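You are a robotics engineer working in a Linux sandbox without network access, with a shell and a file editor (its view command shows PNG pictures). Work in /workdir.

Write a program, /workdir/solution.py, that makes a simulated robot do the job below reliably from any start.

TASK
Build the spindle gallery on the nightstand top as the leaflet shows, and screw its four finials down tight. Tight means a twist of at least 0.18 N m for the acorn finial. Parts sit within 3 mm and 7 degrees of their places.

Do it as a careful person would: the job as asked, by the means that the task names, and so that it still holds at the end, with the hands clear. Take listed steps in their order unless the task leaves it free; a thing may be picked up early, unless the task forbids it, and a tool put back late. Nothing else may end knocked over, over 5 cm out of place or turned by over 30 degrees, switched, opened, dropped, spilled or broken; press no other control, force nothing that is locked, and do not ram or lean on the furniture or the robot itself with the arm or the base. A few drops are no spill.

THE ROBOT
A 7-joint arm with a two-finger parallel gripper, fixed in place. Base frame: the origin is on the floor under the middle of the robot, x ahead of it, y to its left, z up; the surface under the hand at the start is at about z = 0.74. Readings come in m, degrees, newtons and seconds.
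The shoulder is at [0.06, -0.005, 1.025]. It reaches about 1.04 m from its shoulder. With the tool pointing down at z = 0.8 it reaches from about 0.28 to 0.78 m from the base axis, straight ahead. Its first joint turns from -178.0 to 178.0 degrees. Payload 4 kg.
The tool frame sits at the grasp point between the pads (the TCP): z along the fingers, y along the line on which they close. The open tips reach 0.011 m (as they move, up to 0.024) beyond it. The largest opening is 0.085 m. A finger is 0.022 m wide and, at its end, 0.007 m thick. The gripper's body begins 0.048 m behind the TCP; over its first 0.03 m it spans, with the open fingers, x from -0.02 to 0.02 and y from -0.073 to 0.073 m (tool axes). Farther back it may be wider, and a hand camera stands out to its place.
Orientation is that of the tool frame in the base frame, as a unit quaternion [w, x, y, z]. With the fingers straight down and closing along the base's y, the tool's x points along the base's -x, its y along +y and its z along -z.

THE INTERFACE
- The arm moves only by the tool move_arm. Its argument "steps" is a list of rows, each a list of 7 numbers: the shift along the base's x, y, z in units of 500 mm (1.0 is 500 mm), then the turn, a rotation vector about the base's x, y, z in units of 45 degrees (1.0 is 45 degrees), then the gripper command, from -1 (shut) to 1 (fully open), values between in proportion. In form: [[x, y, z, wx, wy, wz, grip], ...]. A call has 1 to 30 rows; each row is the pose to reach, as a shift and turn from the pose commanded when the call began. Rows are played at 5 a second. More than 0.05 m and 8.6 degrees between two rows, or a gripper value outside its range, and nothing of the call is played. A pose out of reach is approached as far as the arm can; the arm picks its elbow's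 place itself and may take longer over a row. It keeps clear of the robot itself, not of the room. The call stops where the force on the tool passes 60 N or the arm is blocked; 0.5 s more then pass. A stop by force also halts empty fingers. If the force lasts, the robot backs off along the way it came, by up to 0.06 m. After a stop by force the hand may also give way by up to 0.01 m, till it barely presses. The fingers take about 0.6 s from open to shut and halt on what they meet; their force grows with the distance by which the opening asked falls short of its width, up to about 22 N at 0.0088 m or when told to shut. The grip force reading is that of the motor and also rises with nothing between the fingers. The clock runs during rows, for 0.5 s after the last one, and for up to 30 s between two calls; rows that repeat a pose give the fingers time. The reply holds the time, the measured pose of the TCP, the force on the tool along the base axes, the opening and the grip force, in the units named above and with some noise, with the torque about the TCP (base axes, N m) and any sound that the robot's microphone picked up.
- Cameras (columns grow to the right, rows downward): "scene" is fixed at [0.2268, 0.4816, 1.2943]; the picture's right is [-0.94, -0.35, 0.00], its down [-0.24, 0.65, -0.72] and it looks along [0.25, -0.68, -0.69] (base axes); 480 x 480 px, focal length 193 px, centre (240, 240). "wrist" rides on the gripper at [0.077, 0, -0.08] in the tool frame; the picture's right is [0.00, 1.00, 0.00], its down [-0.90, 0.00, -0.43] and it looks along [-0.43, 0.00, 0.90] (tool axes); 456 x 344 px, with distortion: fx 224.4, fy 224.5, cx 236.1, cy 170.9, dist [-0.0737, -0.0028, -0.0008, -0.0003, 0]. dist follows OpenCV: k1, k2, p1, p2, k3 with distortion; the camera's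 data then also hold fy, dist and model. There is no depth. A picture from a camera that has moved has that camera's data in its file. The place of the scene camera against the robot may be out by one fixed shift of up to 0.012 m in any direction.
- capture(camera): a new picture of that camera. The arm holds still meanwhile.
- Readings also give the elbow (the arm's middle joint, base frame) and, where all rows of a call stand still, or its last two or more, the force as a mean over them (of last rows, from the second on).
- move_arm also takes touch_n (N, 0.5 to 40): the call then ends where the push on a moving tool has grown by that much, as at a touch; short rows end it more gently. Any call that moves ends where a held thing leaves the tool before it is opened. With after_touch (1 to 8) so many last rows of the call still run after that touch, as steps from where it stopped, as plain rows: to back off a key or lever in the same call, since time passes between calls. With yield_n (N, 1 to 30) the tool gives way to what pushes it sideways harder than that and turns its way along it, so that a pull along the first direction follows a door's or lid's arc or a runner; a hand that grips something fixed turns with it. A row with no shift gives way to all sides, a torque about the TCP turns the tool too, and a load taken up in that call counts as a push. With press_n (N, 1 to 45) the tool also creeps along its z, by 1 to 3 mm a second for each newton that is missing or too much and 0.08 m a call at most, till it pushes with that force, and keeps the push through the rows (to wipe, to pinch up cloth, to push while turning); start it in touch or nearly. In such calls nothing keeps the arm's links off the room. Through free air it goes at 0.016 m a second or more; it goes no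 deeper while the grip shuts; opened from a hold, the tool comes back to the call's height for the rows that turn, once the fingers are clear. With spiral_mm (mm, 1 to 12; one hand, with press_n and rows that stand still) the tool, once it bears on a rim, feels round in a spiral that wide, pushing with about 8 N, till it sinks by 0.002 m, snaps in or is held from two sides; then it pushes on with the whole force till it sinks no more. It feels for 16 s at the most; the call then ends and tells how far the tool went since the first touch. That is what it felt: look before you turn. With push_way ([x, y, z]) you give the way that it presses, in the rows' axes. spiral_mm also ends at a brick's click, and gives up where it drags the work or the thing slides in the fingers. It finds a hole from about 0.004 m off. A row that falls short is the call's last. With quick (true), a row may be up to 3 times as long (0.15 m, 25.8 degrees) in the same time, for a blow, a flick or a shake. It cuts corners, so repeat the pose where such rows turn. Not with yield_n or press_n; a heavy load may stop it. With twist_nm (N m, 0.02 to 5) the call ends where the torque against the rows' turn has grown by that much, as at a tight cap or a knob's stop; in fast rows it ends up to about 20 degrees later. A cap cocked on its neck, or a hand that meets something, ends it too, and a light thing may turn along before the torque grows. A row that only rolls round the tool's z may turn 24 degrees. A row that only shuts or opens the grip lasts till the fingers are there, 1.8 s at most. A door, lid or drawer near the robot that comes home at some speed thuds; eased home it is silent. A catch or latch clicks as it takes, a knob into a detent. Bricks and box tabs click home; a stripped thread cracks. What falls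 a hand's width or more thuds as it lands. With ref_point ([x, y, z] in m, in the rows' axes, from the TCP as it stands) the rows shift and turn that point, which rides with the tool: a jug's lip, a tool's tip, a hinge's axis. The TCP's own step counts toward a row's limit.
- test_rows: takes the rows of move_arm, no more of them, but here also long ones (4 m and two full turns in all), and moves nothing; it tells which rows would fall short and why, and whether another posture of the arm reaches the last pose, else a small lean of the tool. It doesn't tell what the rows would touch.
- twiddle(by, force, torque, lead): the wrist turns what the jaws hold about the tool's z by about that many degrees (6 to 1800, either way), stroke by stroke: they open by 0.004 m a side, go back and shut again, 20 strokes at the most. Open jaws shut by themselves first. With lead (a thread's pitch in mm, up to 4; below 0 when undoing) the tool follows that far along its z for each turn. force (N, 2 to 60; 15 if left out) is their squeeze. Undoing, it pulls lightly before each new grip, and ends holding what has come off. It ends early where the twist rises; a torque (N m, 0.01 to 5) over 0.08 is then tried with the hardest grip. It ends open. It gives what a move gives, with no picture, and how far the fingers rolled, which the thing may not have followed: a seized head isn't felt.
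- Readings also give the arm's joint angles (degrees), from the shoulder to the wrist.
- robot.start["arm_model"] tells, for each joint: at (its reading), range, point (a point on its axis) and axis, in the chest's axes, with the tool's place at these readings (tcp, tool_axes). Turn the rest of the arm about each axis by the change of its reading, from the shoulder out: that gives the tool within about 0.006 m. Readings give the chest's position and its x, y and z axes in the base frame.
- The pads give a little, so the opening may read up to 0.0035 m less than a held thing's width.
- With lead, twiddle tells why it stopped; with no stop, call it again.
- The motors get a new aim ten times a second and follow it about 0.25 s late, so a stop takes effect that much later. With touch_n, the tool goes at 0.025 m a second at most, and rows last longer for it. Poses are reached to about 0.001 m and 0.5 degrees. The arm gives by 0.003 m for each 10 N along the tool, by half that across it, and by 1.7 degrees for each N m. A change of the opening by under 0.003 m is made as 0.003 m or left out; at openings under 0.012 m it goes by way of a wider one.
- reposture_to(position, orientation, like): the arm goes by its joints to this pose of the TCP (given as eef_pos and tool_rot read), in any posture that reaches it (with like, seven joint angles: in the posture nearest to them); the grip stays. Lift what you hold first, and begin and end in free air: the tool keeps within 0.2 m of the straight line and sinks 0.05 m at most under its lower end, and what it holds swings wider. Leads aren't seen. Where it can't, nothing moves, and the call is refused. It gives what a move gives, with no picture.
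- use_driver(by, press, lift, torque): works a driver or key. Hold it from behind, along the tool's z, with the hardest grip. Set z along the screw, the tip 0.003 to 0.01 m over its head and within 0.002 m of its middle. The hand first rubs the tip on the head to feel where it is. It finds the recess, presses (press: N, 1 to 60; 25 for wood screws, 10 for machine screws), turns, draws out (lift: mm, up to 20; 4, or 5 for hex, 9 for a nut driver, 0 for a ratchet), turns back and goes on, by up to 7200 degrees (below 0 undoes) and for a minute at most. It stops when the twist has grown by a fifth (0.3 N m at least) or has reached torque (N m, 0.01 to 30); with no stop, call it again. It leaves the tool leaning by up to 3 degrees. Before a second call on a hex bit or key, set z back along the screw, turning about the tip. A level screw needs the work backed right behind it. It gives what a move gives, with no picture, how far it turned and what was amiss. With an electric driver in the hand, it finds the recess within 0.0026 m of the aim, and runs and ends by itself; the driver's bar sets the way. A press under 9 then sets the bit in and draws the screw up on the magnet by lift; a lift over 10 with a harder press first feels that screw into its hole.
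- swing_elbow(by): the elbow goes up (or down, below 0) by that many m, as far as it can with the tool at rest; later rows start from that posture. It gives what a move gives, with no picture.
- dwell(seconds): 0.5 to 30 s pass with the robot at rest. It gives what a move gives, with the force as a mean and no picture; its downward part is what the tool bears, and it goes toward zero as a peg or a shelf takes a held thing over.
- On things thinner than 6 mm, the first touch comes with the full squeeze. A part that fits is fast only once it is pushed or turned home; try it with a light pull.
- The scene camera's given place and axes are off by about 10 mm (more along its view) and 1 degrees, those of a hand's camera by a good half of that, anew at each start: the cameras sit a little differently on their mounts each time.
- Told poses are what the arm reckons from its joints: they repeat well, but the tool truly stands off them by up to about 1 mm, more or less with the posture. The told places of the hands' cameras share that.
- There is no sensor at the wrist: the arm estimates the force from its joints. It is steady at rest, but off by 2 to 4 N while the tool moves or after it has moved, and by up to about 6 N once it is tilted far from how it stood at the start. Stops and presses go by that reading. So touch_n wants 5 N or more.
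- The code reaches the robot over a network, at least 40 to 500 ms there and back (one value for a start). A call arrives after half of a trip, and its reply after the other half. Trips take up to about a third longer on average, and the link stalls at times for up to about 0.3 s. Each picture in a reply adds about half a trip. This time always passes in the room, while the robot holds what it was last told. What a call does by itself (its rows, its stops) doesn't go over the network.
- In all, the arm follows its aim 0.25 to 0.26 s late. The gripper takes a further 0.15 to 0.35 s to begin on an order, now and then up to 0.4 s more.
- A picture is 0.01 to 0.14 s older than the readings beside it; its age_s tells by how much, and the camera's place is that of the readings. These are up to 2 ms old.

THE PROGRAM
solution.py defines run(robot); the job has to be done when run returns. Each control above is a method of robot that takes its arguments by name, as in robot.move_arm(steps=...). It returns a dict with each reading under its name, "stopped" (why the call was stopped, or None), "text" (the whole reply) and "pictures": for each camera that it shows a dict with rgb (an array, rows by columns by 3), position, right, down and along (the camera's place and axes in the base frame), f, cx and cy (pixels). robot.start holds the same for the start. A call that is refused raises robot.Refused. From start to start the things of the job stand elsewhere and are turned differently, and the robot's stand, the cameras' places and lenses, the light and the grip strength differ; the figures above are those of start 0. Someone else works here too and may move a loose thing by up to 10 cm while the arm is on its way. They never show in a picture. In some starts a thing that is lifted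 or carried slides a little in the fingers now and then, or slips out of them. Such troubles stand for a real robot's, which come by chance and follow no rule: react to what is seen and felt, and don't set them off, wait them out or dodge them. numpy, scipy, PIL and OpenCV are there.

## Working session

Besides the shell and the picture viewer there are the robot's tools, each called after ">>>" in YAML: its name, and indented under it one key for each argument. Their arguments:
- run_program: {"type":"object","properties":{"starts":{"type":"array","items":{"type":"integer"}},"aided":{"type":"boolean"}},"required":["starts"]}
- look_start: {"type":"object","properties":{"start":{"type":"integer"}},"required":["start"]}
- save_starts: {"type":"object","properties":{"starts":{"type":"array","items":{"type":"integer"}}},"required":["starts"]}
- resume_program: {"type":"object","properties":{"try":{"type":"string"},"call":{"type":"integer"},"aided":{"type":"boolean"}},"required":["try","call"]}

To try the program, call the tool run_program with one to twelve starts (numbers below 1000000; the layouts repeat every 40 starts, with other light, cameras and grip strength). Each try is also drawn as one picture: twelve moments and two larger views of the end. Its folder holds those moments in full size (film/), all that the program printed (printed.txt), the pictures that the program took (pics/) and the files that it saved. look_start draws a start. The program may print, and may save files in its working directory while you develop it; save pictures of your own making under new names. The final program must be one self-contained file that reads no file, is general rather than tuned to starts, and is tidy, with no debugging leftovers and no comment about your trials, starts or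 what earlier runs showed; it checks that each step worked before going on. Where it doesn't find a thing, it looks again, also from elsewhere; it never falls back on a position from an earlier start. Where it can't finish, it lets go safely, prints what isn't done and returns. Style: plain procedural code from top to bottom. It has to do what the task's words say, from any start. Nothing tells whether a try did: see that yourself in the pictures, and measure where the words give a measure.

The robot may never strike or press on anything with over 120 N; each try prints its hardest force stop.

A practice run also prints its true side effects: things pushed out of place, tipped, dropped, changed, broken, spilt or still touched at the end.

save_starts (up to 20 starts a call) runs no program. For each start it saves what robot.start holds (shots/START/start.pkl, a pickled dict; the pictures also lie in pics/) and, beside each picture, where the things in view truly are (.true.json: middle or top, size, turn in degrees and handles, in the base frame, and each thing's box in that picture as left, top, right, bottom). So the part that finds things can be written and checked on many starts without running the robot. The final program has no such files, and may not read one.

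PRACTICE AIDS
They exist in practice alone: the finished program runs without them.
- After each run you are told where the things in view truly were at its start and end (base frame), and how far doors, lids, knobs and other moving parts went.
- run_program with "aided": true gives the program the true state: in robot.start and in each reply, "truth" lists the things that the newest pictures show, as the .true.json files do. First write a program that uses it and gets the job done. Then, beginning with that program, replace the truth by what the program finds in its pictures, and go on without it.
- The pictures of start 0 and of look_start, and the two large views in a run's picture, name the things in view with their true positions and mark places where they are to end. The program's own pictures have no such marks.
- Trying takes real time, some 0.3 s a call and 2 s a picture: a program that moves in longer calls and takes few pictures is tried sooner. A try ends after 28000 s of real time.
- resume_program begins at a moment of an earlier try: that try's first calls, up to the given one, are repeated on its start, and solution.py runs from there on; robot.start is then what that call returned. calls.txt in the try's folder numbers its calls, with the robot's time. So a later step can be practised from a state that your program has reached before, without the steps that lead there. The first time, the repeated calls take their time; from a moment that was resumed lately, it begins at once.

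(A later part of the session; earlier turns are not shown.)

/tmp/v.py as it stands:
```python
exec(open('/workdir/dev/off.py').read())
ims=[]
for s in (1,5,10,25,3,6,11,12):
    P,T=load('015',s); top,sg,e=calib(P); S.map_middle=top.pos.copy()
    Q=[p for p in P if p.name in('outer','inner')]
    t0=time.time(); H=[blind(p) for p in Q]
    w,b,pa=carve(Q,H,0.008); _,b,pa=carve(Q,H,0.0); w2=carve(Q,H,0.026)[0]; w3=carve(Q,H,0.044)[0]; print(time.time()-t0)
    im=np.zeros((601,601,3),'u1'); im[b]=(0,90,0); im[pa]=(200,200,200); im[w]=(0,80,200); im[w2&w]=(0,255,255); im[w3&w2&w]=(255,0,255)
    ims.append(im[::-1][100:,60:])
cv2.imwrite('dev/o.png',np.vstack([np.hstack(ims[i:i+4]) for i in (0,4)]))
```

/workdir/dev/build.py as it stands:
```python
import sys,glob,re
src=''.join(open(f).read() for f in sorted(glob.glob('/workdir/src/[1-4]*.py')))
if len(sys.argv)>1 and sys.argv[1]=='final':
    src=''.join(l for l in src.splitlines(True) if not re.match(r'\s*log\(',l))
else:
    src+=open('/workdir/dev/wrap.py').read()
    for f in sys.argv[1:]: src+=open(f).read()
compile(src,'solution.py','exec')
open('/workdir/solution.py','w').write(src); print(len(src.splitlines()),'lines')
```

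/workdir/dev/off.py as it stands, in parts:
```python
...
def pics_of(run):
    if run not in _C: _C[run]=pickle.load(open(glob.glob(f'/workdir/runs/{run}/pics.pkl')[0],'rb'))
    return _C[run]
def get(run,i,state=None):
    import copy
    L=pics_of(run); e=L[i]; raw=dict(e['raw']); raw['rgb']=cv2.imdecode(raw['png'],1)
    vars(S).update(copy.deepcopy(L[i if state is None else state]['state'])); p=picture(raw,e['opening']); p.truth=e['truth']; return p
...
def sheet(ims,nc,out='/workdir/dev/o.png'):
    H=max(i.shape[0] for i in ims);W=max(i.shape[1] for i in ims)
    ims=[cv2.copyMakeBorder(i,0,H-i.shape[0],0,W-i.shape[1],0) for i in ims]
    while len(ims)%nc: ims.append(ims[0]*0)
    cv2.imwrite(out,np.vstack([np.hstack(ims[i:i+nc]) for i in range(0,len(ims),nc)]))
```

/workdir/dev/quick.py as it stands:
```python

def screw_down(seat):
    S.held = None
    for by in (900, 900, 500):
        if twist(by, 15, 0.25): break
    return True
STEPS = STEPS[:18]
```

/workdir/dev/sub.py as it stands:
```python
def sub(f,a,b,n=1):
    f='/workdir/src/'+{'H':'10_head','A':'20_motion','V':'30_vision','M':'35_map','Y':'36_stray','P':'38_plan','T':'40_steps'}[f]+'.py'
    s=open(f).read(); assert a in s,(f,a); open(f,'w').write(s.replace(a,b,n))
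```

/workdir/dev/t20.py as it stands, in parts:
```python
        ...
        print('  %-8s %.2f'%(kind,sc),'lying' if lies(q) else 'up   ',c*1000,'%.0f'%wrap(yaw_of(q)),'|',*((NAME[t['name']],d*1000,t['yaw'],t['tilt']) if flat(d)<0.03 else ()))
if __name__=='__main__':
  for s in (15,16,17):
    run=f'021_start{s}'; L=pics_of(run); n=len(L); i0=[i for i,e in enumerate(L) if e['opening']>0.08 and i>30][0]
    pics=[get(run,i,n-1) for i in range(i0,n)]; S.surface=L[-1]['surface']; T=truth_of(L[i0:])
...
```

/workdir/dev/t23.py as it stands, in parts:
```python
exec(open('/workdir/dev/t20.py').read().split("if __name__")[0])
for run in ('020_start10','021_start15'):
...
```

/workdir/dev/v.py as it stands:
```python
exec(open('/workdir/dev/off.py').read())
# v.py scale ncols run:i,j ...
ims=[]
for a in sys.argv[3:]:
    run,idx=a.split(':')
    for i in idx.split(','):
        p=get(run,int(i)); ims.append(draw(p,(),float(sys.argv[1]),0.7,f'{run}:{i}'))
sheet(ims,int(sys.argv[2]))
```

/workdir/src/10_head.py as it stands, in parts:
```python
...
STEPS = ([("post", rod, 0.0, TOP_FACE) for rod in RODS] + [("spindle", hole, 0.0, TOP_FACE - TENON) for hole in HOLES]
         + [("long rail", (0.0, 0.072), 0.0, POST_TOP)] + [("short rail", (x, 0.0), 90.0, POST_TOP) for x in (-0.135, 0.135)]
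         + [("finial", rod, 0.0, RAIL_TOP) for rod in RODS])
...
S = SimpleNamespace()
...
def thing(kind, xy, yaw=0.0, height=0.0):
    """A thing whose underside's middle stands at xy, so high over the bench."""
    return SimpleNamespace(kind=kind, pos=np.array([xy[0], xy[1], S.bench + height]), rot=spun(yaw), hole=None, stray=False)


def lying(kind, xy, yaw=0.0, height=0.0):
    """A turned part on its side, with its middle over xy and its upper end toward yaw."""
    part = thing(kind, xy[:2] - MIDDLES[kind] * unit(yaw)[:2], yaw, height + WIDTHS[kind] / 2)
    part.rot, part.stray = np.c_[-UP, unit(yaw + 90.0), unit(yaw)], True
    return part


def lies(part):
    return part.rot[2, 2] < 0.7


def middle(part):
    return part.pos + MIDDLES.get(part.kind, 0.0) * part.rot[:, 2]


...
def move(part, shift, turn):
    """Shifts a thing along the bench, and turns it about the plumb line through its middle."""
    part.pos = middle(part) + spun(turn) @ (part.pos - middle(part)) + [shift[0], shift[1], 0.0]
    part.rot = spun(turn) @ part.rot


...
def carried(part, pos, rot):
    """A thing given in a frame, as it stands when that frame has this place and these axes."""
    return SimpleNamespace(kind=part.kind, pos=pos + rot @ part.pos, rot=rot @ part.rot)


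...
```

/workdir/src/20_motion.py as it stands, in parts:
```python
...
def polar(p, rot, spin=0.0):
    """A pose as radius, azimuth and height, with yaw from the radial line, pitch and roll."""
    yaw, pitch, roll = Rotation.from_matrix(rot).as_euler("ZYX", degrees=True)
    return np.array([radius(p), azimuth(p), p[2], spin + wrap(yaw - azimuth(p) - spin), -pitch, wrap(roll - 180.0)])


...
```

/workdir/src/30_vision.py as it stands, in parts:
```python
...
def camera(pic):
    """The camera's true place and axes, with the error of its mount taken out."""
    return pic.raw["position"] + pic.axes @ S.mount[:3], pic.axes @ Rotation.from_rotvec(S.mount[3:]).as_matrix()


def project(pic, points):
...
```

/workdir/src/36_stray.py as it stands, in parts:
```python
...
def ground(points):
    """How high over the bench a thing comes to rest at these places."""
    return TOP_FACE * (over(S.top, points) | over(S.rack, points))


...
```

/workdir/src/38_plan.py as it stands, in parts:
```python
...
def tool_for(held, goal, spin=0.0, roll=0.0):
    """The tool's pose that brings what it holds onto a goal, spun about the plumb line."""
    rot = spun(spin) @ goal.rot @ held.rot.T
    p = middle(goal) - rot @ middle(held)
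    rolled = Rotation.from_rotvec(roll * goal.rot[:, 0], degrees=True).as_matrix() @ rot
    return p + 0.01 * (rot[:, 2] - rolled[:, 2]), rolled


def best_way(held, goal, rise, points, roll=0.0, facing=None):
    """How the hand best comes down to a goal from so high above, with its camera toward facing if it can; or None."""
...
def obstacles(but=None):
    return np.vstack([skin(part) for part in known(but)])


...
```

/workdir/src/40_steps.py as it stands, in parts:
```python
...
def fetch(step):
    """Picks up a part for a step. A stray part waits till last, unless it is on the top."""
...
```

```bash
cd /workdir; cat > dev/t24.py <<'E'
exec(open('/workdir/dev/t20.py').read().split("if __name__")[0])
import copy
def take(part,held,way):
    p,rot=tool_for(held,part,way.spin,way.roll); print('   take',middle(part)*1000,'lies' if lies(part) else '',polar(p,rot),'free %.1f w %.1f'%(way.free*1000,way.width*1000),'t %.1f'%(time.time()-t0)); S.held=held; S.loose=[q for q in S.loose if q is not part]
def put_down(place):
    way=best_way(S.held,place,0.02,obstacles()); p,rot=tool_for(S.held,place,way.spin); print('   put ',middle(place)*1000,place.hole,'lies' if lies(place) else '',polar(p,rot),'free %.1f'%(way.free*1000)); S.held=None; move(place,(0,0),way.spin); S.loose.append(place)
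def inspect(q): return q
def sight(*a,**k): return True
for s,items in ((15,[('spindle',0.403,0.543,-5),('spindle',0.555,0.466,42),('post',0.618,-0.014,82),('finial',0.618,-0.014,0),('finial',0.618,-0.014,180)]),(16,[('spindle',0.508,0.254,80),('spindle',0.512,0.357,139),('spindle',0.434,0.052,176)]),(17,[('spindle',0.234,0.491,133),('spindle',0.162,0.702,146)])):
    run=f'021_start{s}'; L=pics_of(run); n=len(L)
    for kind,x,y,yaw in items:
      for bare in ((1,0) if kind=='spindle' else (1,)):
        get(run,n-1); S.surface=L[-1]['surface']; S.misses=[]
        for q in [S.top,S.rack,S.leaflet,*S.loose]: q.stray=False
        S.loose=[q for q in S.loose if q.kind!=kind or not bare]
        S.built=[thing(k,xy,yw,h-S.bench) for k,xy,yw,h in STEPS[:{'spindle':12 if bare else 6,'post':3,'finial':16}[kind]]]
        xy=np.array([x,y]); q=lying(kind,xy,yaw,ground(np.r_[xy,0])); S.loose.append(q); t0=time.time()
        print(s,kind,x,y,'bare' if bare else 'full')
        try: fetch(STEPS[len(S.built)])
        except Trouble as e: print('   ',e,time.time()-t0)
E
python3 - <<'E'
exec(open('/workdir/dev/sub.py').read())
sub('H','''    return SimpleNamespace(kind=part.kind, pos=pos + rot @ part.pos, rot=rot @ part.rot)''','''    return SimpleNamespace(kind=part.kind, pos=pos + rot @ part.pos, rot=rot @ part.rot, hole=None, stray=False)''')
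E
python3 dev/t24.py
```

```text
15 spindle 0.403 0.543 bare
   take [403.  543.  765.8] lies [  0.63  59.03   0.79 115.97 -40.     0.  ] free 107.1 w 27.0 t 2.3
   put  [395.77 481.2  784.3 ] (-0.045, -0.045)  [  0.57  56.81   0.8  -56.81  50.     0.  ] free 16.9
   take [395.77 481.2  784.3 ]  [ 0.59 55.1   0.81  4.9  -0.    0.  ] free 22.2 w 27.0 t 2.7
15 spindle 0.403 0.543 full
   take [396.04 571.19 784.3 ]  [ 0.66 59.53  0.81 -9.53 -0.    0.  ] free 8.1 w 27.0 t 0.2
15 spindle 0.555 0.466 bare
   take [555.  466.  747.8] lies [  0.68  44.41   0.76 -92.41  20.     0.  ] free 1.3 w 77.0 t 4.7
   put  [390.84 226.66 747.8 ] None lies [  0.41  32.91   0.76 129.09  20.     0.  ] free 15.2
   take [390.84 226.66 747.8 ] lies [  0.41  35.49   0.77  36.51 -30.     0.  ] free 6.0 w 27.0 t 6.9
   put  [395.77 481.2  784.3 ] (-0.045, -0.045)  [  0.58  57.07   0.8  -67.07  60.     0.  ] free 15.7
   take [395.77 481.2  784.3 ]  [ 0.59 55.1   0.81  4.9  -0.    0.  ] free 22.2 w 27.0 t 7.2
15 spindle 0.555 0.466 full
   take [396.04 571.19 784.3 ]  [ 0.66 59.53  0.81 -9.53 -0.    0.  ] free 8.1 w 27.0 t 0.2
15 post 0.618 -0.014 bare
   take [618.  -14.  752.1] lies [  0.56  -3.1    0.77 -94.9  -40.     0.  ] free 10.9 w 35.6 t 2.7
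   put  [690.84 -73.34 766.3 ] None  [ 0.63 -7.93  0.78 59.93 50.    0.  ] free 27.4
   take [690.84 -73.34 766.3 ]  [ 0.64 -6.64  0.79 -1.36 -0.    0.  ] free 63.3 w 35.6 t 2.8
15 finial 0.618 -0.014 bare
   take [618.  -14.  754.3] lies [ 0.56 -1.45  0.77  1.45 -0.    0.  ] free 6.6 w 40.0 t 17.6
   put  [690.84 -73.34 754.3 ] None lies [  0.64  -6.64   0.77 -83.36  -0.     0.  ] free 38.7
   take [690.84 -73.34 754.3 ] lies [  0.64  -8.07   0.77 -81.93 -40.     0.  ] free 45.1 w 40.0 t 29.0
   put  [690.84 -73.34 753.3 ] None  [ 0.63 -7.72  0.77 57.72 50.    0.  ] free 18.2
   take [690.84 -73.34 753.3 ]  [ 0.64 -6.64  0.77 -3.36 -0.    0.  ] free 9.5 w 40.0 t 29.5
15 finial 0.618 -0.014 bare
   take [618.  -14.  754.3] lies [ 0.56 -1.45  0.77  1.45 -0.    0.  ] free 6.6 w 40.0 t 17.0
   put  [690.84 -73.34 754.3 ] None lies [  0.64  -6.64   0.77 -53.36  -0.     0.  ] free 14.6
   take [690.84 -73.34 754.3 ] lies [  0.63  -5.46   0.77 125.46 -40.    -0.  ] free 2.0 w 31.0 t 29.6
   put  [690.84 -73.34 753.3 ] None  [ 0.63 -7.72  0.77 57.72 50.    0.  ] free 18.2
   take [690.84 -73.34 753.3 ]  [ 0.64 -6.64  0.77 -3.36 -0.    0.  ] free 9.5 w 40.0 t 30.1
16 spindle 0.508 0.254 bare
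   take [508.  254.  764.7] lies [  0.5   30.51   0.78 -40.51  20.     0.  ] free 7.4 w 77.0 t 7.2
   put  [ 407.25 -119.41  746.7 ] None lies [   0.38  -17.69    0.76 -142.31   20.     -0.  ] free 7.5
   take [ 407.25 -119.41  746.7 ] lies [  0.38 -20.9    0.77 -49.1  -40.     0.  ] free 23.5 w 27.0 t 9.4
   put  [344.9 480.6 783.2] (-0.045, -0.045)  [  0.55  61.21   0.8  -61.21  50.     0.  ] free 16.9
   take [344.9 480.6 783.2]  [ 0.56 59.33  0.81  0.67 -0.    0.  ] free 22.2 w 27.0 t 9.7
16 spindle 0.508 0.254 full
   take [508.  254.  764.7] lies [   0.51   28.43    0.79 -128.43  -30.     -0.  ] free 16.5 w 27.0 t 1.4
   put  [344.9 480.6 783.2] (-0.045, -0.045)  [  0.55  61.3    0.8  -61.3   60.     0.  ] free 15.9
   take [344.9 480.6 783.2]  [ 0.56 59.33  0.81  0.67 -0.    0.  ] free 22.2 w 27.0 t 1.8
16 spindle 0.512 0.357 bare
    no grip suits a spindle 30.175193548202515
16 spindle 0.512 0.357 full
   take [512.  357.  764.7] lies [  0.57  40.52   0.79  98.48 -30.     0.  ] free 6.9 w 27.0 t 1.7
   put  [344.9 480.6 783.2] (-0.045, -0.045)  [  0.55  61.3    0.81 -61.3   60.     0.  ] free 25.8
   take [344.9 480.6 783.2]  [ 0.56 59.33  0.81  0.67 -0.    0.  ] free 22.2 w 27.0 t 2.0
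16 spindle 0.434 0.052 bare
   take [473.34  31.31 740.2 ]  [ 0.43  3.89  0.77 -7.95 -0.    6.  ] free 5.9 w 36.0 t 15.3
   put  [ 407.25 -119.41  740.2 ] None  [  0.38 -19.57   0.77 -14.49   0.     0.  ] free 4.7
   take [434.   52.  746.7] lies [   0.38    6.86    0.76 -100.86   -0.      0.  ] free 9.3 w 77.0 t 23.7
   put  [607.25  30.59 746.7 ] None lies [ 0.55  3.77  0.76 52.23 -0.    0.  ] free 18.1
   take [607.25  30.59 746.7 ] lies [  0.56   2.4    0.77 -36.4  -30.     0.  ] free 11.1 w 27.0 t 25.9
   put  [344.9 480.6 783.2] (-0.045, -0.045)  [  0.55  61.3    0.8  -61.3   60.     0.  ] free 15.9
   take [344.9 480.6 783.2]  [ 0.56 59.33  0.81  0.67 -0.    0.  ] free 22.2 w 27.0 t 26.2
16 spindle 0.434 0.052 full
   take [344.96 570.6  783.2 ]  [  0.64  63.45   0.81 -13.45  -0.     0.  ] free 8.2 w 27.0 t 0.2
17 spindle 0.234 0.491 bare
   take [234.   491.   765.09] lies [   0.51   68.66    0.79 -115.66  -20.      0.  ] free 4.5 w 27.0 t 2.7
   put  [ 45.73 582.3  783.59] (-0.045, -0.045)  [  0.57  93.36   0.8  -63.36  70.     0.  ] free 24.8
   take [ 45.73 582.3  783.59]  [ 0.58 91.42  0.81 -1.42 -0.    0.  ] free 22.2 w 27.0 t 3.0
17 spindle 0.234 0.491 full
   take [234.   491.   765.09] lies [  0.53  71.73   0.79  61.27 -30.     0.  ] free 6.1 w 27.0 t 1.4
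   put  [ 45.73 582.3  783.59] (-0.045, -0.045)  [  0.57  93.35   0.8  -63.35  60.     0.  ] free 15.8
   take [ 45.73 582.3  783.59]  [ 0.58 91.42  0.81 -1.42 -0.    0.  ] free 22.2 w 27.0 t 1.8
17 spindle 0.162 0.702 bare
   take [162.   702.   747.09] lies [ 0.71 81.75  0.77 64.25 -0.    0.  ] free 21.8 w 27.0 t 6.6
   put  [451.23 275.65 747.09] None lies [ 0.48 35.19  0.77 -9.19 -0.    0.  ] free 27.3
   take [451.23 275.65 747.09] lies [  0.48  35.07   0.77  -9.07 -40.     0.  ] free 21.0 w 27.0 t 8.8
   put  [ 45.73 582.3  783.59] (-0.045, -0.045)  [  0.57  93.27   0.79 -63.27  50.     0.  ] free 6.9
   take [ 45.73 582.3  783.59]  [ 0.58 91.42  0.81 -1.42 -0.    0.  ] free 22.2 w 27.0 t 9.2
17 spindle 0.162 0.702 full
   take [-17.9  645.95 783.59]  [ 0.65 96.89  0.81 -6.89 -0.    0.  ] free 10.5 w 27.0 t 0.2
```

```bash
cd /workdir; python3 dev/build.py dev/slip.py dev/quick.py
```

```text
1575 lines
```

>>> run_program:
  starts: [38,29,3,31]
  aided: true

```text
start 38: the program ran to its end; ended at 1563 s after 701 calls; force stops 0; side effects: none; picture: runs/029_start38/film.png
truly, at the start (base frame, m): nightstand top middle [0.479, 0.226, 0.787], turned -92.0 degrees; corner post middle [0.692, -0.201, 0.765], turned 63.0 degrees; corner post middle [0.533, -0.11, 0.765], turned 153.0 degrees; corner post middle [0.281, -0.03, 0.765], turned 127.0 degrees; corner post middle [0.45, -0.112, 0.765], turned 83.0 degrees; turned spindle middle [0.345, 0.52, 0.783], turned -90.0 degrees; turned spindle middle [0.345, 0.475, 0.783], turned -90.0 degrees; turned spindle middle [0.345, 0.43, 0.783], turned -90.0 degrees; turned spindle middle [0.39, 0.52, 0.783], turned -90.0 degrees; turned spindle middle [0.39, 0.475, 0.783],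 turned -90.0 degrees; turned spindle middle [0.39, 0.43, 0.783], turned -90.0 degrees; turned spindle middle [0.435, 0.52, 0.783], turned -90.0 degrees; turned spindle middle [0.435, 0.475, 0.783], turned -90.0 degrees; turned spindle middle [0.435, 0.43, 0.783], turned -90.0 degrees; long rail middle [0.33, 0.24, 0.748], turned -85.0 degrees; short rail middle [0.4, 0.003, 0.748], turned -26.0 degrees
truly, at the end (base frame, m): nightstand top middle [0.479, 0.226, 0.787], turned -92.0 degrees; corner post middle [0.401, 0.094, 0.783], turned -58.0 degrees; corner post middle [0.412, 0.364, 0.783], turned -61.0 degrees; corner post middle [0.556, 0.359, 0.783], turned 42.0 degrees; corner post middle [0.546, 0.089, 0.783], turned 59.0 degrees; turned spindle middle [0.548, 0.133, 0.783], turned -91.0 degrees; turned spindle middle [0.553, 0.268, 0.783], turned -102.0 degrees; turned spindle middle [0.593, 0.354, 0.747], turned -168.0 degrees; turned spindle middle [0.46, 0.362, 0.783], turned -102.0 degrees; turned spindle middle [0.549, 0.178, 0.783], turned -101.0 degrees; turned spindle middle [0.554, 0.314, 0.783], turned -92.0 degrees; turned spindle middle [0.498, 0.09, 0.783], turned -131.0 degrees; turned spindle middle [0.508, 0.36, 0.783], turned -100.0 degrees; turned spindle middle [0.551, 0.223, 0.783], turned -102.0 degrees; long rail middle [0.33, 0.24, 0.748], turned -85.0 degrees; short rail middle [0.44, -0.028, 0.748], turned -27.0 degrees
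Trouble: a post is not in its place.
Trouble: a post slipped out of the fingers.
Trouble: a spindle is not in its place.
Trouble: no grip suits a spindle.
Trouble: no grip suits a spindle.
Trouble: no grip suits a spindle.
Trouble: no grip suits a spindle.
Trouble: no grip suits a spindle.
Trouble: no grip suits a spindle.
Trouble: no grip suits a spindle.
Trouble: no grip suits a spindle.
Trouble: no grip suits a spindle.
Stopped: a spindle could not be put in its place.
Not done: the spindle at (0.135, -0.024) on the top.
Not done: the long rail at (0.0, 0.072) on the top.
Not done: the short rail at (-0.135, 0.0) on the top.
Not done: the short rail at (0.135, 0.0) on the top.
Not done: the finial at (-0.135, 0.072) on the top.
Not done: the finial at (0.135, 0.072) on the top.
12 built; 14 troubles; [c701 p196] END 1562.6 cpu 356.1

start 29: the program ran to its end; ended at 1979 s after 918 calls; force stops 0; side effects: none; picture: runs/029_start29/film.png
truly, at the start (base frame, m): nightstand top middle [0.484, 0.254, 0.787], turned -114.0 degrees; corner post middle [0.368, -0.133, 0.765], turned -178.0 degrees; corner post middle [0.426, -0.206, 0.765], turned -178.0 degrees; corner post middle [0.479, -0.108, 0.765], turned -25.0 degrees; corner post middle [0.288, -0.069, 0.765], turned -172.0 degrees; turned spindle middle [0.345, 0.57, 0.783], turned -90.0 degrees; turned spindle middle [0.345, 0.525, 0.783], turned -90.0 degrees; turned spindle middle [0.345, 0.48, 0.783], turned -90.0 degrees; turned spindle middle [0.39, 0.57, 0.783], turned -90.0 degrees; turned spindle middle [0.39, 0.525, 0.783], turned -90.0 degrees; turned spindle middle [0.39, 0.48, 0.783], turned -90.0 degrees; turned spindle middle [0.435, 0.57, 0.783], turned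 -90.0 degrees; turned spindle middle [0.435, 0.525, 0.783], turned -90.0 degrees; turned spindle middle [0.435, 0.48, 0.783], turned -90.0 degrees; long rail middle [0.297, 0.235, 0.748], turned -91.0 degrees; short rail middle [0.437, 0.04, 0.748], turned 2.0 degrees
truly, at the end (base frame, m): nightstand top middle [0.484, 0.255, 0.787], turned -114.0 degrees; corner post middle [0.497, 0.102, 0.783], turned 157.0 degrees; corner post middle [0.365, 0.16, 0.783], turned 78.0 degrees; corner post middle [0.473, 0.407, 0.783], turned 97.0 degrees; turned spindle middle [0.517, 0.388, 0.783], turned -112.0 degrees; turned spindle middle [0.561, 0.369, 0.783], turned -113.0 degrees; long rail middle [0.551, 0.226, 0.816], turned -114.0 degrees; short rail middle [0.43, 0.131, 0.816], turned -24.0 degrees; short rail middle [0.539, 0.378, 0.816], turned -24.0 degrees; acorn finial middle [0.268, 0.041, 0.755], turned 44.0 degrees; acorn finial middle [0.551, -0.077, 0.755], turned -22.0 degrees; acorn finial middle [0.496, 0.102, 0.839], turned 17.0 degrees; acorn finial middle [0.605, 0.349, 0.839], turned -174.0 degrees; leaflet middle [0.786, 0.216, 0.873], turned -87.0 degrees
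Trouble: a post slipped out of the fingers.
Trouble: a post is not in its place.
Trouble: a post slipped out of the fingers.
Trouble: a spindle is not in its place.
Trouble: a spindle slipped out of the fingers.
Trouble: a long rail slipped out of the fingers.
Trouble: something is in the way at a long rail.
Trouble: a long rail is not where it was.
Trouble: a short rail slipped out of the fingers.
Trouble: a finial slipped out of the fingers.
18 built; 15 troubles; [c918 p201] END 1979.1 cpu 84.7

start 3: the program ran to its end; ended at 1950 s after 877 calls; force stops 0; side effects: none; picture: runs/029_start3/film.png
truly, at the start (base frame, m): nightstand top middle [0.295, 0.553, 0.787], turned -42.0 degrees; corner post middle [0.422, 0.262, 0.765], turned 44.0 degrees; corner post middle [0.594, 0.457, 0.765], turned 145.0 degrees; corner post middle [0.511, 0.186, 0.765], turned 25.0 degrees; corner post middle [0.385, 0.313, 0.765], turned -179.0 degrees; turned spindle middle [0.017, 0.682, 0.783], turned -45.0 degrees; turned spindle middle [0.049, 0.651, 0.783], turned -45.0 degrees; turned spindle middle [0.081, 0.619, 0.783], turned -45.0 degrees; turned spindle middle [0.049, 0.714, 0.783], turned -45.0 degrees; turned spindle middle [0.081, 0.682, 0.783], turned -45.0 degrees; turned spindle middle [0.113, 0.651, 0.783], turned -45.0 degrees; turned spindle middle [0.081, 0.746, 0.783], turned -45.0 degrees; turned spindle middle [0.113, 0.714, 0.783], turned -45.0 degrees; turned spindle middle [0.145, 0.682, 0.783], turned -45.0 degrees; long rail middle [0.22, 0.433, 0.748], turned -45.0 degrees; short rail middle [0.498, 0.568, 0.748], turned 118.0 degrees
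truly, at the end (base frame, m): nightstand top middle [0.295, 0.553, 0.787], turned -41.0 degrees; corner post middle [0.241, 0.696, 0.783], turned 86.0 degrees; corner post middle [0.349, 0.409, 0.783], turned 15.0 degrees; corner post middle [0.146, 0.588, 0.783], turned 179.0 degrees; corner post middle [0.444, 0.517, 0.783], turned 134.0 degrees; turned spindle middle [0.377, 0.577, 0.783], turned -47.0 degrees; turned spindle middle [0.276, 0.666, 0.783], turned -36.0 degrees; turned spindle middle [0.279, 0.714, 0.756], turned 107.0 degrees; turned spindle middle [0.21, 0.66, 0.783], turned -57.0 degrees; turned spindle middle [0.412, 0.481, 0.783], turned -76.0 degrees; turned spindle middle [0.178, 0.624, 0.783], turned -56.0 degrees; turned spindle middle [0.41, 0.547, 0.783], turned -36.0 degrees; long rail middle [0.22, 0.433, 0.748], turned -45.0 degrees; short rail middle [0.498, 0.568, 0.748], turned 118.0 degrees; short rail middle [0.665, 0.363, 0.748], turned -62.0 degrees; acorn finial middle [0.588, 0.108, 0.755], turned 70.0 degrees
Trouble: a spindle is not in its place.
Trouble: no grip suits a spindle.
Trouble: no grip suits a spindle.
Trouble: no grip suits a spindle.
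Trouble: no grip suits a spindle.
Trouble: no grip suits a spindle.
Trouble: no grip suits a spindle.
Trouble: no grip suits a spindle.
Trouble: no grip suits a spindle.
Trouble: no grip suits a spindle.
Stopped: a spindle could not be put in its place.
Not done: the spindle at (0.135, -0.024) on the top.
Not done: the long rail at (0.0, 0.072) on the top.
Not done: the short rail at (-0.135, 0.0) on the top.
Not done: the short rail at (0.135, 0.0) on the top.
Not done: the finial at (-0.135, 0.072) on the top.
Not done: the finial at (0.135, 0.072) on the top.
12 built; 11 troubles; [c877 p301] END 1950.3 cpu 291.1

start 31: the program ran to its end; ended at 2297 s after 1120 calls; force stops 0; side effects: none; picture: runs/029_start31/film.png
truly, at the start (base frame, m): nightstand top middle [0.496, 0.17, 0.787], turned -87.0 degrees; corner post middle [0.572, -0.09, 0.765], turned -172.0 degrees; corner post middle [0.535, -0.135, 0.765], turned -57.0 degrees; corner post middle [0.519, -0.332, 0.765], turned -79.0 degrees; corner post middle [0.299, -0.057, 0.765], turned 137.0 degrees; turned spindle middle [0.345, 0.47, 0.783], turned -90.0 degrees; turned spindle middle [0.345, 0.425, 0.783], turned -90.0 degrees; turned spindle middle [0.345, 0.38, 0.783], turned -90.0 degrees; turned spindle middle [0.39, 0.47, 0.783], turned -90.0 degrees; turned spindle middle [0.39, 0.425, 0.783], turned -90.0 degrees; turned spindle middle [0.39, 0.38, 0.783], turned -90.0 degrees; turned spindle middle [0.435, 0.47, 0.783], turned -90.0 degrees; turned spindle middle [0.435, 0.425, 0.783], turned -90.0 degrees; turned spindle middle [0.435, 0.38, 0.783], turned -90.0 degrees; long rail middle [0.334, 0.158, 0.748], turned -93.0 degrees; short rail middle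 [0.421, -0.07, 0.748], turned 8.0 degrees
truly, at the end (base frame, m): nightstand top middle [0.496, 0.17, 0.787], turned -87.0 degrees; corner post middle [0.431, 0.031, 0.783], turned 151.0 degrees; corner post middle [0.575, 0.039, 0.783], turned -79.0 degrees; corner post middle [0.416, 0.3, 0.783], turned 94.0 degrees; corner post middle [0.56, 0.309, 0.783], turned -67.0 degrees; turned spindle middle [0.573, 0.084, 0.783], turned -85.0 degrees; turned spindle middle [0.565, 0.219, 0.783], turned 54.0 degrees; turned spindle middle [0.563, 0.264, 0.783], turned -86.0 degrees; turned spindle middle [0.464, 0.304, 0.783], turned -106.0 degrees; turned spindle middle [0.57, 0.129, 0.783], turned -96.0 degrees; turned spindle middle [0.381, 0.403, 0.764], turned -159.0 degrees; turned spindle middle [0.528, 0.036, 0.783], turned -136.0 degrees; turned spindle middle [0.512, 0.306, 0.783], turned -106.0 degrees; turned spindle middle [0.568, 0.174, 0.783], turned -95.0 degrees; long rail middle [0.334, 0.158, 0.748], turned -93.0 degrees; short rail middle [0.421, -0.07, 0.748], turned 8.0 degrees
Trouble: a post is not in its place.
Trouble: a post slipped out of the fingers.
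Trouble: a spindle slipped out of the fingers.
Trouble: a spindle is not in its place.
Trouble: no grip suits a spindle.
Trouble: no grip suits a spindle.
Trouble: no grip suits a spindle.
Trouble: no grip suits a spindle.
Trouble: no grip suits a spindle.
Trouble: no grip suits a spindle.
Trouble: no grip suits a spindle.
Trouble: no grip suits a spindle.
Trouble: no grip suits a spindle.
Stopped: a spindle could not be put in its place.
Not done: the spindle at (0.135, -0.024) on the top.
Not done: the long rail at (0.0, 0.072) on the top.
Not done: the short rail at (-0.135, 0.0) on the top.
Not done: the short rail at (0.135, 0.0) on the top.
Not done: the finial at (-0.135, 0.072) on the top.
Not done: the finial at (0.135, 0.072) on the top.
12 built; 16 troubles; [c1120 p376] END 2297.0 cpu 226.6
```

```bash
cd /workdir; for s in 38 3 31; do echo == $s; grep -E "INJECT|LOST|TROUBLE|truth|inspect|ground|put down|blocked|found .*(stray)" runs/029_start$s/log.txt | awk '!seen[$3$4$5$6$7$8]++' | cut -c1-140 | head -48; done
```

```text
== 38
[c74 p22] INJECT post 1
[c74 p22] LOST post [500.96   0.43 925.14] 0 155.1
[c74 p22] TROUBLE in put_in a post slipped out of the fingers
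[c79 p22] TROUBLE a post is not in its place
[c142 p37] INJECT post 2
[c142 p37] LOST post [ 534.46 -110.13  860.35] 0 273.2
[c142 p37] TROUBLE a post slipped out of the fingers
[c163 p47] truth short rail [440. -28. 748.] -27 0
[c233 p55] INJECT spindle 4
[c233 p55] LOST spindle [554.89 314.33 841.75] 0 447.8
[c233 p55] TROUBLE in put_in a spindle slipped out of the fingers
[c238 p55] TROUBLE a spindle is not in its place
[c262 p65] found spindle [594.7  354.89 746.55] 0.556 lying stray
[c262 p65] truth spindle [593. 354. 747.] -168.0 90
[c484 p92] inspect spindle [594.7  353.69 746.55] -258.4 0.735 lying 3
[c484 p92] TROUBLE no grip suits a spindle
[c504 p102] found spindle [594.7  355.29 746.55] 0.558 lying stray
[c511 p105] inspect spindle [594.7  354.09 746.55] -258.4 0.738 lying 3
[c531 p115] found spindle [593.9  355.69 746.55] 0.554 lying stray
[c538 p118] inspect spindle [593.9  353.69 746.55] -257.9 0.734 lying 3
[c558 p128] found spindle [594.7  354.89 746.55] 0.576 lying stray
[c565 p131] inspect spindle [594.7  353.69 746.55] -258.5 0.736 lying 3
[c585 p141] found spindle [594.7  354.89 746.55] 0.562 lying stray
[c592 p144] inspect spindle [594.7  353.69 746.55] -257.9 0.733 lying 3
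[c612 p154] found spindle [593.9  354.89 746.55] 0.555 lying stray
[c666 p180] found spindle [594.7  354.89 746.55] 0.552 lying stray
[c693 p193] found spindle [594.7  355.29 746.55] 0.567 lying stray
[c700 p196] inspect spindle [594.7  354.09 746.55] -258.5 0.74 lying 3
== 3
[c160 p32] INJECT spindle 4
[c160 p32] LOST spindle [274.89 667.04 897.61] 0 344.6
[c160 p32] TROUBLE in put_in a spindle slipped out of the fingers
[c165 p32] TROUBLE a spindle is not in its place
[c189 p42] found spindle [272.35 720.71 746.55] 0.451 lying stray
[c189 p42] truth spindle [278. 714. 757.] 106.0 115
[c396 p69] inspect spindle [276.35 715.51 746.55] 26.3 0.568 lying 3
[c396 p69] TROUBLE no grip suits a spindle
[c416 p79] truth spindle [279. 714. 756.] 107.0 115
[c450 p95] found spindle [272.85 725.51 746.55] 0.517 lying stray
[c456 p98] inspect spindle [277.65 716.71 746.55] 20 0.472 lying 3
[c510 p124] found spindle [273.15 725.51 746.55] 0.514 lying stray
[c516 p127] inspect spindle [276.75 716.31 746.55] 21.3 0.511 lying 3
[c570 p153] found spindle [272.85 725.51 746.55] 0.524 lying stray
[c576 p156] inspect spindle [276.85 716.71 746.55] 21.3 0.496 lying 3
[c630 p182] found spindle [273.65 725.51 746.55] 0.52 lying stray
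[c636 p185] inspect spindle [275.65 716.31 746.55] 21.3 0.503 lying 3
[c690 p211] found spindle [272.85 724.71 746.55] 0.522 lying stray
[c696 p214] inspect spindle [276.05 716.71 746.55] 21.3 0.486 lying 3
[c750 p240] found spindle [272.85 725.51 746.55] 0.518 lying stray
[c816 p272] inspect spindle [259.25 715.91 746.55] -4.38 0.328 lying 3
[c870 p298] found spindle [273.15 725.51 746.55] 0.509 lying stray
[c876 p301] inspect spindle [277.15 716.71 746.55] 20 0.5 lying 3
== 31
[c80 p22] INJECT post 1
[c80 p22] LOST post [546.25 -74.99 925.3 ] 0 165.6
[c80 p22] TROUBLE in put_in a post slipped out of the fingers
[c85 p22] TROUBLE a post is not in its place
[c140 p37] INJECT post 2
[c140 p37] LOST post [540.57 110.35 924.57] 0 280.5
[c140 p37] TROUBLE a post slipped out of the fingers
[c160 p47] found post [556.05  64.6  783.04] 0.598  stray
[c160 p47] truth post [556.  65. 783.] -110.0 0
[c167 p50] inspect post [556.85  64.6  783.04] 55.6 0.728  3
[c180 p51] put down post None [-0.44  0.23  0.1 ] [ 0.57 -6.08  0.78  1.63 -0.    0.  ] 0.0289 stopped in row 13: TOUCH
[c274 p62] INJECT spindle 5
[c274 p62] LOST spindle [389.67 379.48 879.92] 0 535.6
[c274 p62] TROUBLE a spindle slipped out of the fingers
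[c298 p72] truth spindle [381. 403. 764.] -159.0 90
[c332 p88] found spindle [ 829.75 -418.4   746.54] 0.38 lying stray
[c345 p90] LOST spindle [552.56 238.79 924.29] 0 663.7
[c345 p90] TROUBLE in put_in a spindle slipped out of the fingers
[c350 p90] TROUBLE a spindle is not in its place
[c374 p100] found spindle [522.75 247.1  764.54] 0.68 lying stray
[c374 p100] truth spindle [524. 246. 765.] 14 90
[c408 p116] found spindle [523.55 246.3  764.54] 0.71 lying stray
[c408 p116] found spindle [ 828.55 -421.6   746.54] 0.376 lying stray
[c415 p119] inspect spindle [522.75 245.1  764.54] -254.0 0.786 lying 3
[c419 p119] ground [ 0.34  0.39 -0.35] stopped in row 10: TOUCH (0.9 -0.4 -1)
[c440 p120] put down spindle (-0.045 -0.045) [ 0.4  -0.83  0.78] [  0.47  55.29   0.8  -65.29  50.     0.  ] 0.0173 stopped in row 19: TOUCH
[c623 p144] inspect spindle [ 836.55 -427.2   746.54] 65.6 0.274 lying 3
[c623 p144] TROUBLE no grip suits a spindle
[c678 p170] found spindle [ 831.05 -414.2   746.54] 0.381 lying stray
[c685 p173] inspect spindle [ 837.45 -425.8   746.54] 59.8 0.285 lying 3
[c740 p199] found spindle [ 828.55 -421.2   746.54] 0.379 lying stray
[c747 p202] inspect spindle [ 836.55 -426.8   746.54] 64.9 0.274 lying 3
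[c809 p231] inspect spindle [ 836.55 -428.    746.54] 65.6 0.27 lying 3
[c864 p257] found spindle [ 831.55 -414.9   746.54] 0.379 lying stray
[c871 p260] inspect spindle [ 842.35 -412.1   746.54] 61.2 0.286 lying 3
[c926 p286] found spindle [ 828.55 -422.4   746.54] 0.374 lying stray
[c988 p315] found spindle [ 829.35 -418.8   746.54] 0.383 lying stray
[c1119 p376] inspect spindle [ 843.55 -412.1   746.54] 59.3 0.281 lying 3
```

```bash
cd /workdir; grep -n "p1[3-9][0-9]\] " runs/029_start31/log.txt | grep -E "survey|inspect|found" | head; python3 dev/v.py 1.3 3 029_start38:90,91,92 029_start3:67,68,69 029_start31:168,169,170
```

```text
169:[c623 p144] inspect spindle [ 836.55 -427.2   746.54] 65.6 0.274 lying 3
173:[c644 p154] survey {'post': 0, 'spindle': 1, 'long rail': 0, 'short rail': 0, 'finial': 0}
175:[c678 p170] found spindle [ 831.05 -414.2   746.54] 0.381 lying stray
177:[c678 p170] survey {'post': 0, 'spindle': 0, 'long rail': 0, 'short rail': 0, 'finial': 0}
178:[c685 p173] inspect spindle [ 837.45 -425.8   746.54] 59.8 0.285 lying 3
182:[c706 p183] survey {'post': 0, 'spindle': 1, 'long rail': 0, 'short rail': 0, 'finial': 0}
184:[c740 p199] found spindle [ 828.55 -421.2   746.54] 0.379 lying stray
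186:[c740 p199] survey {'post': 0, 'spindle': 0, 'long rail': 0, 'short rail': 0, 'finial': 0}
```

View /workdir/dev/o.png

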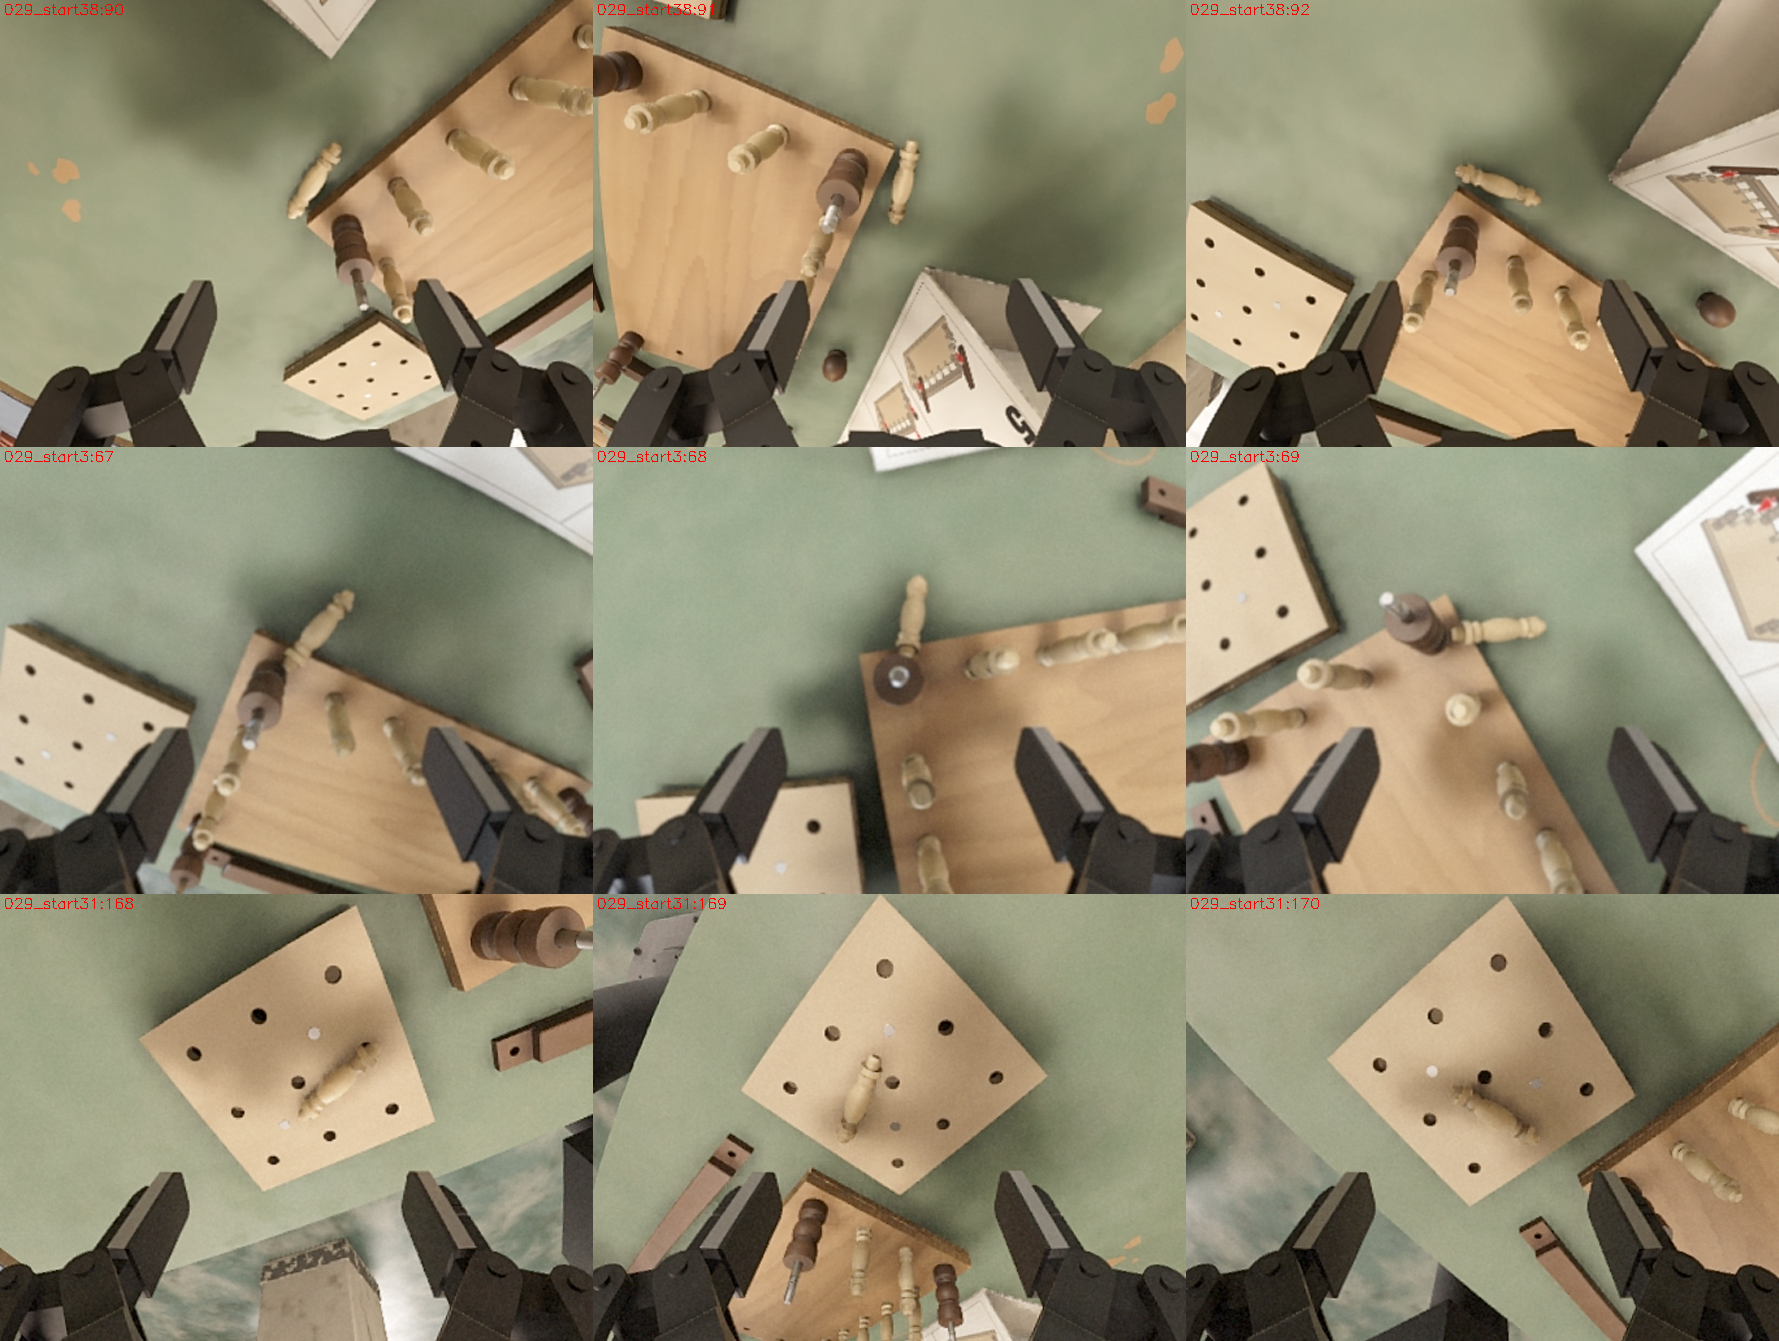

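```bash
cd /workdir; cat > dev/t19.py <<'E'
exec(open('/workdir/dev/off.py').read())
ims=[]
for run,i,c in [('029_start31',168,(0.381,0.403)),('029_start31',169,(0.381,0.403)),('029_start31',170,(0.381,0.403)),('029_start31',118,(0.524,0.246)),('021_start15',60,(0.403,0.543)),('021_start15',62,(0.403,0.543)),('021_start16',53,(0.508,0.254)),('021_start17',56,(0.234,0.491))]:
    p=get(run,i); u=project(p,np.array([*c,0.765])).astype(int)
    x0,y0=max(u[0]-50,0),max(u[1]-50,0)
    L=p.light; r,b=p.tint[...,0],p.tint[...,1]
    row=[]
    def crop(a): 
        a=a[y0:y0+100,x0:x0+100]; return cv2.resize(a,None,fx=2,fy=2,interpolation=cv2.INTER_NEAREST)
    row.append(crop(p.rgb[...,::-1].astype('u1')))
    g=np.hypot(cv2.Sobel(L,-1,1,0),cv2.Sobel(L,-1,0,1))/8
    px=p.raw['f']/np.linalg.norm(camera(p)[0]-[*c,0.765])
    e=np.abs(L-cv2.GaussianBlur(L,(0,0),0.002*px)); e=cv2.GaussianBlur(e,(0,0),0.0015*px)
    for ch,g in ((L,1.5),(r,6),(b,6),(-r-b,8),(-r-0.5*b,8),(g,20),(e,40)):
        m=np.median(ch[y0+25:y0+75,x0+25:x0+75]); row.append(crop(cv2.applyColorMap(np.clip(128+(ch-m)*g*128,0,255).astype('u1'),cv2.COLORMAP_JET)))
    ims+=row
sheet(ims,8)
E
python3 dev/t19.py
```

```text
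(no output)
```

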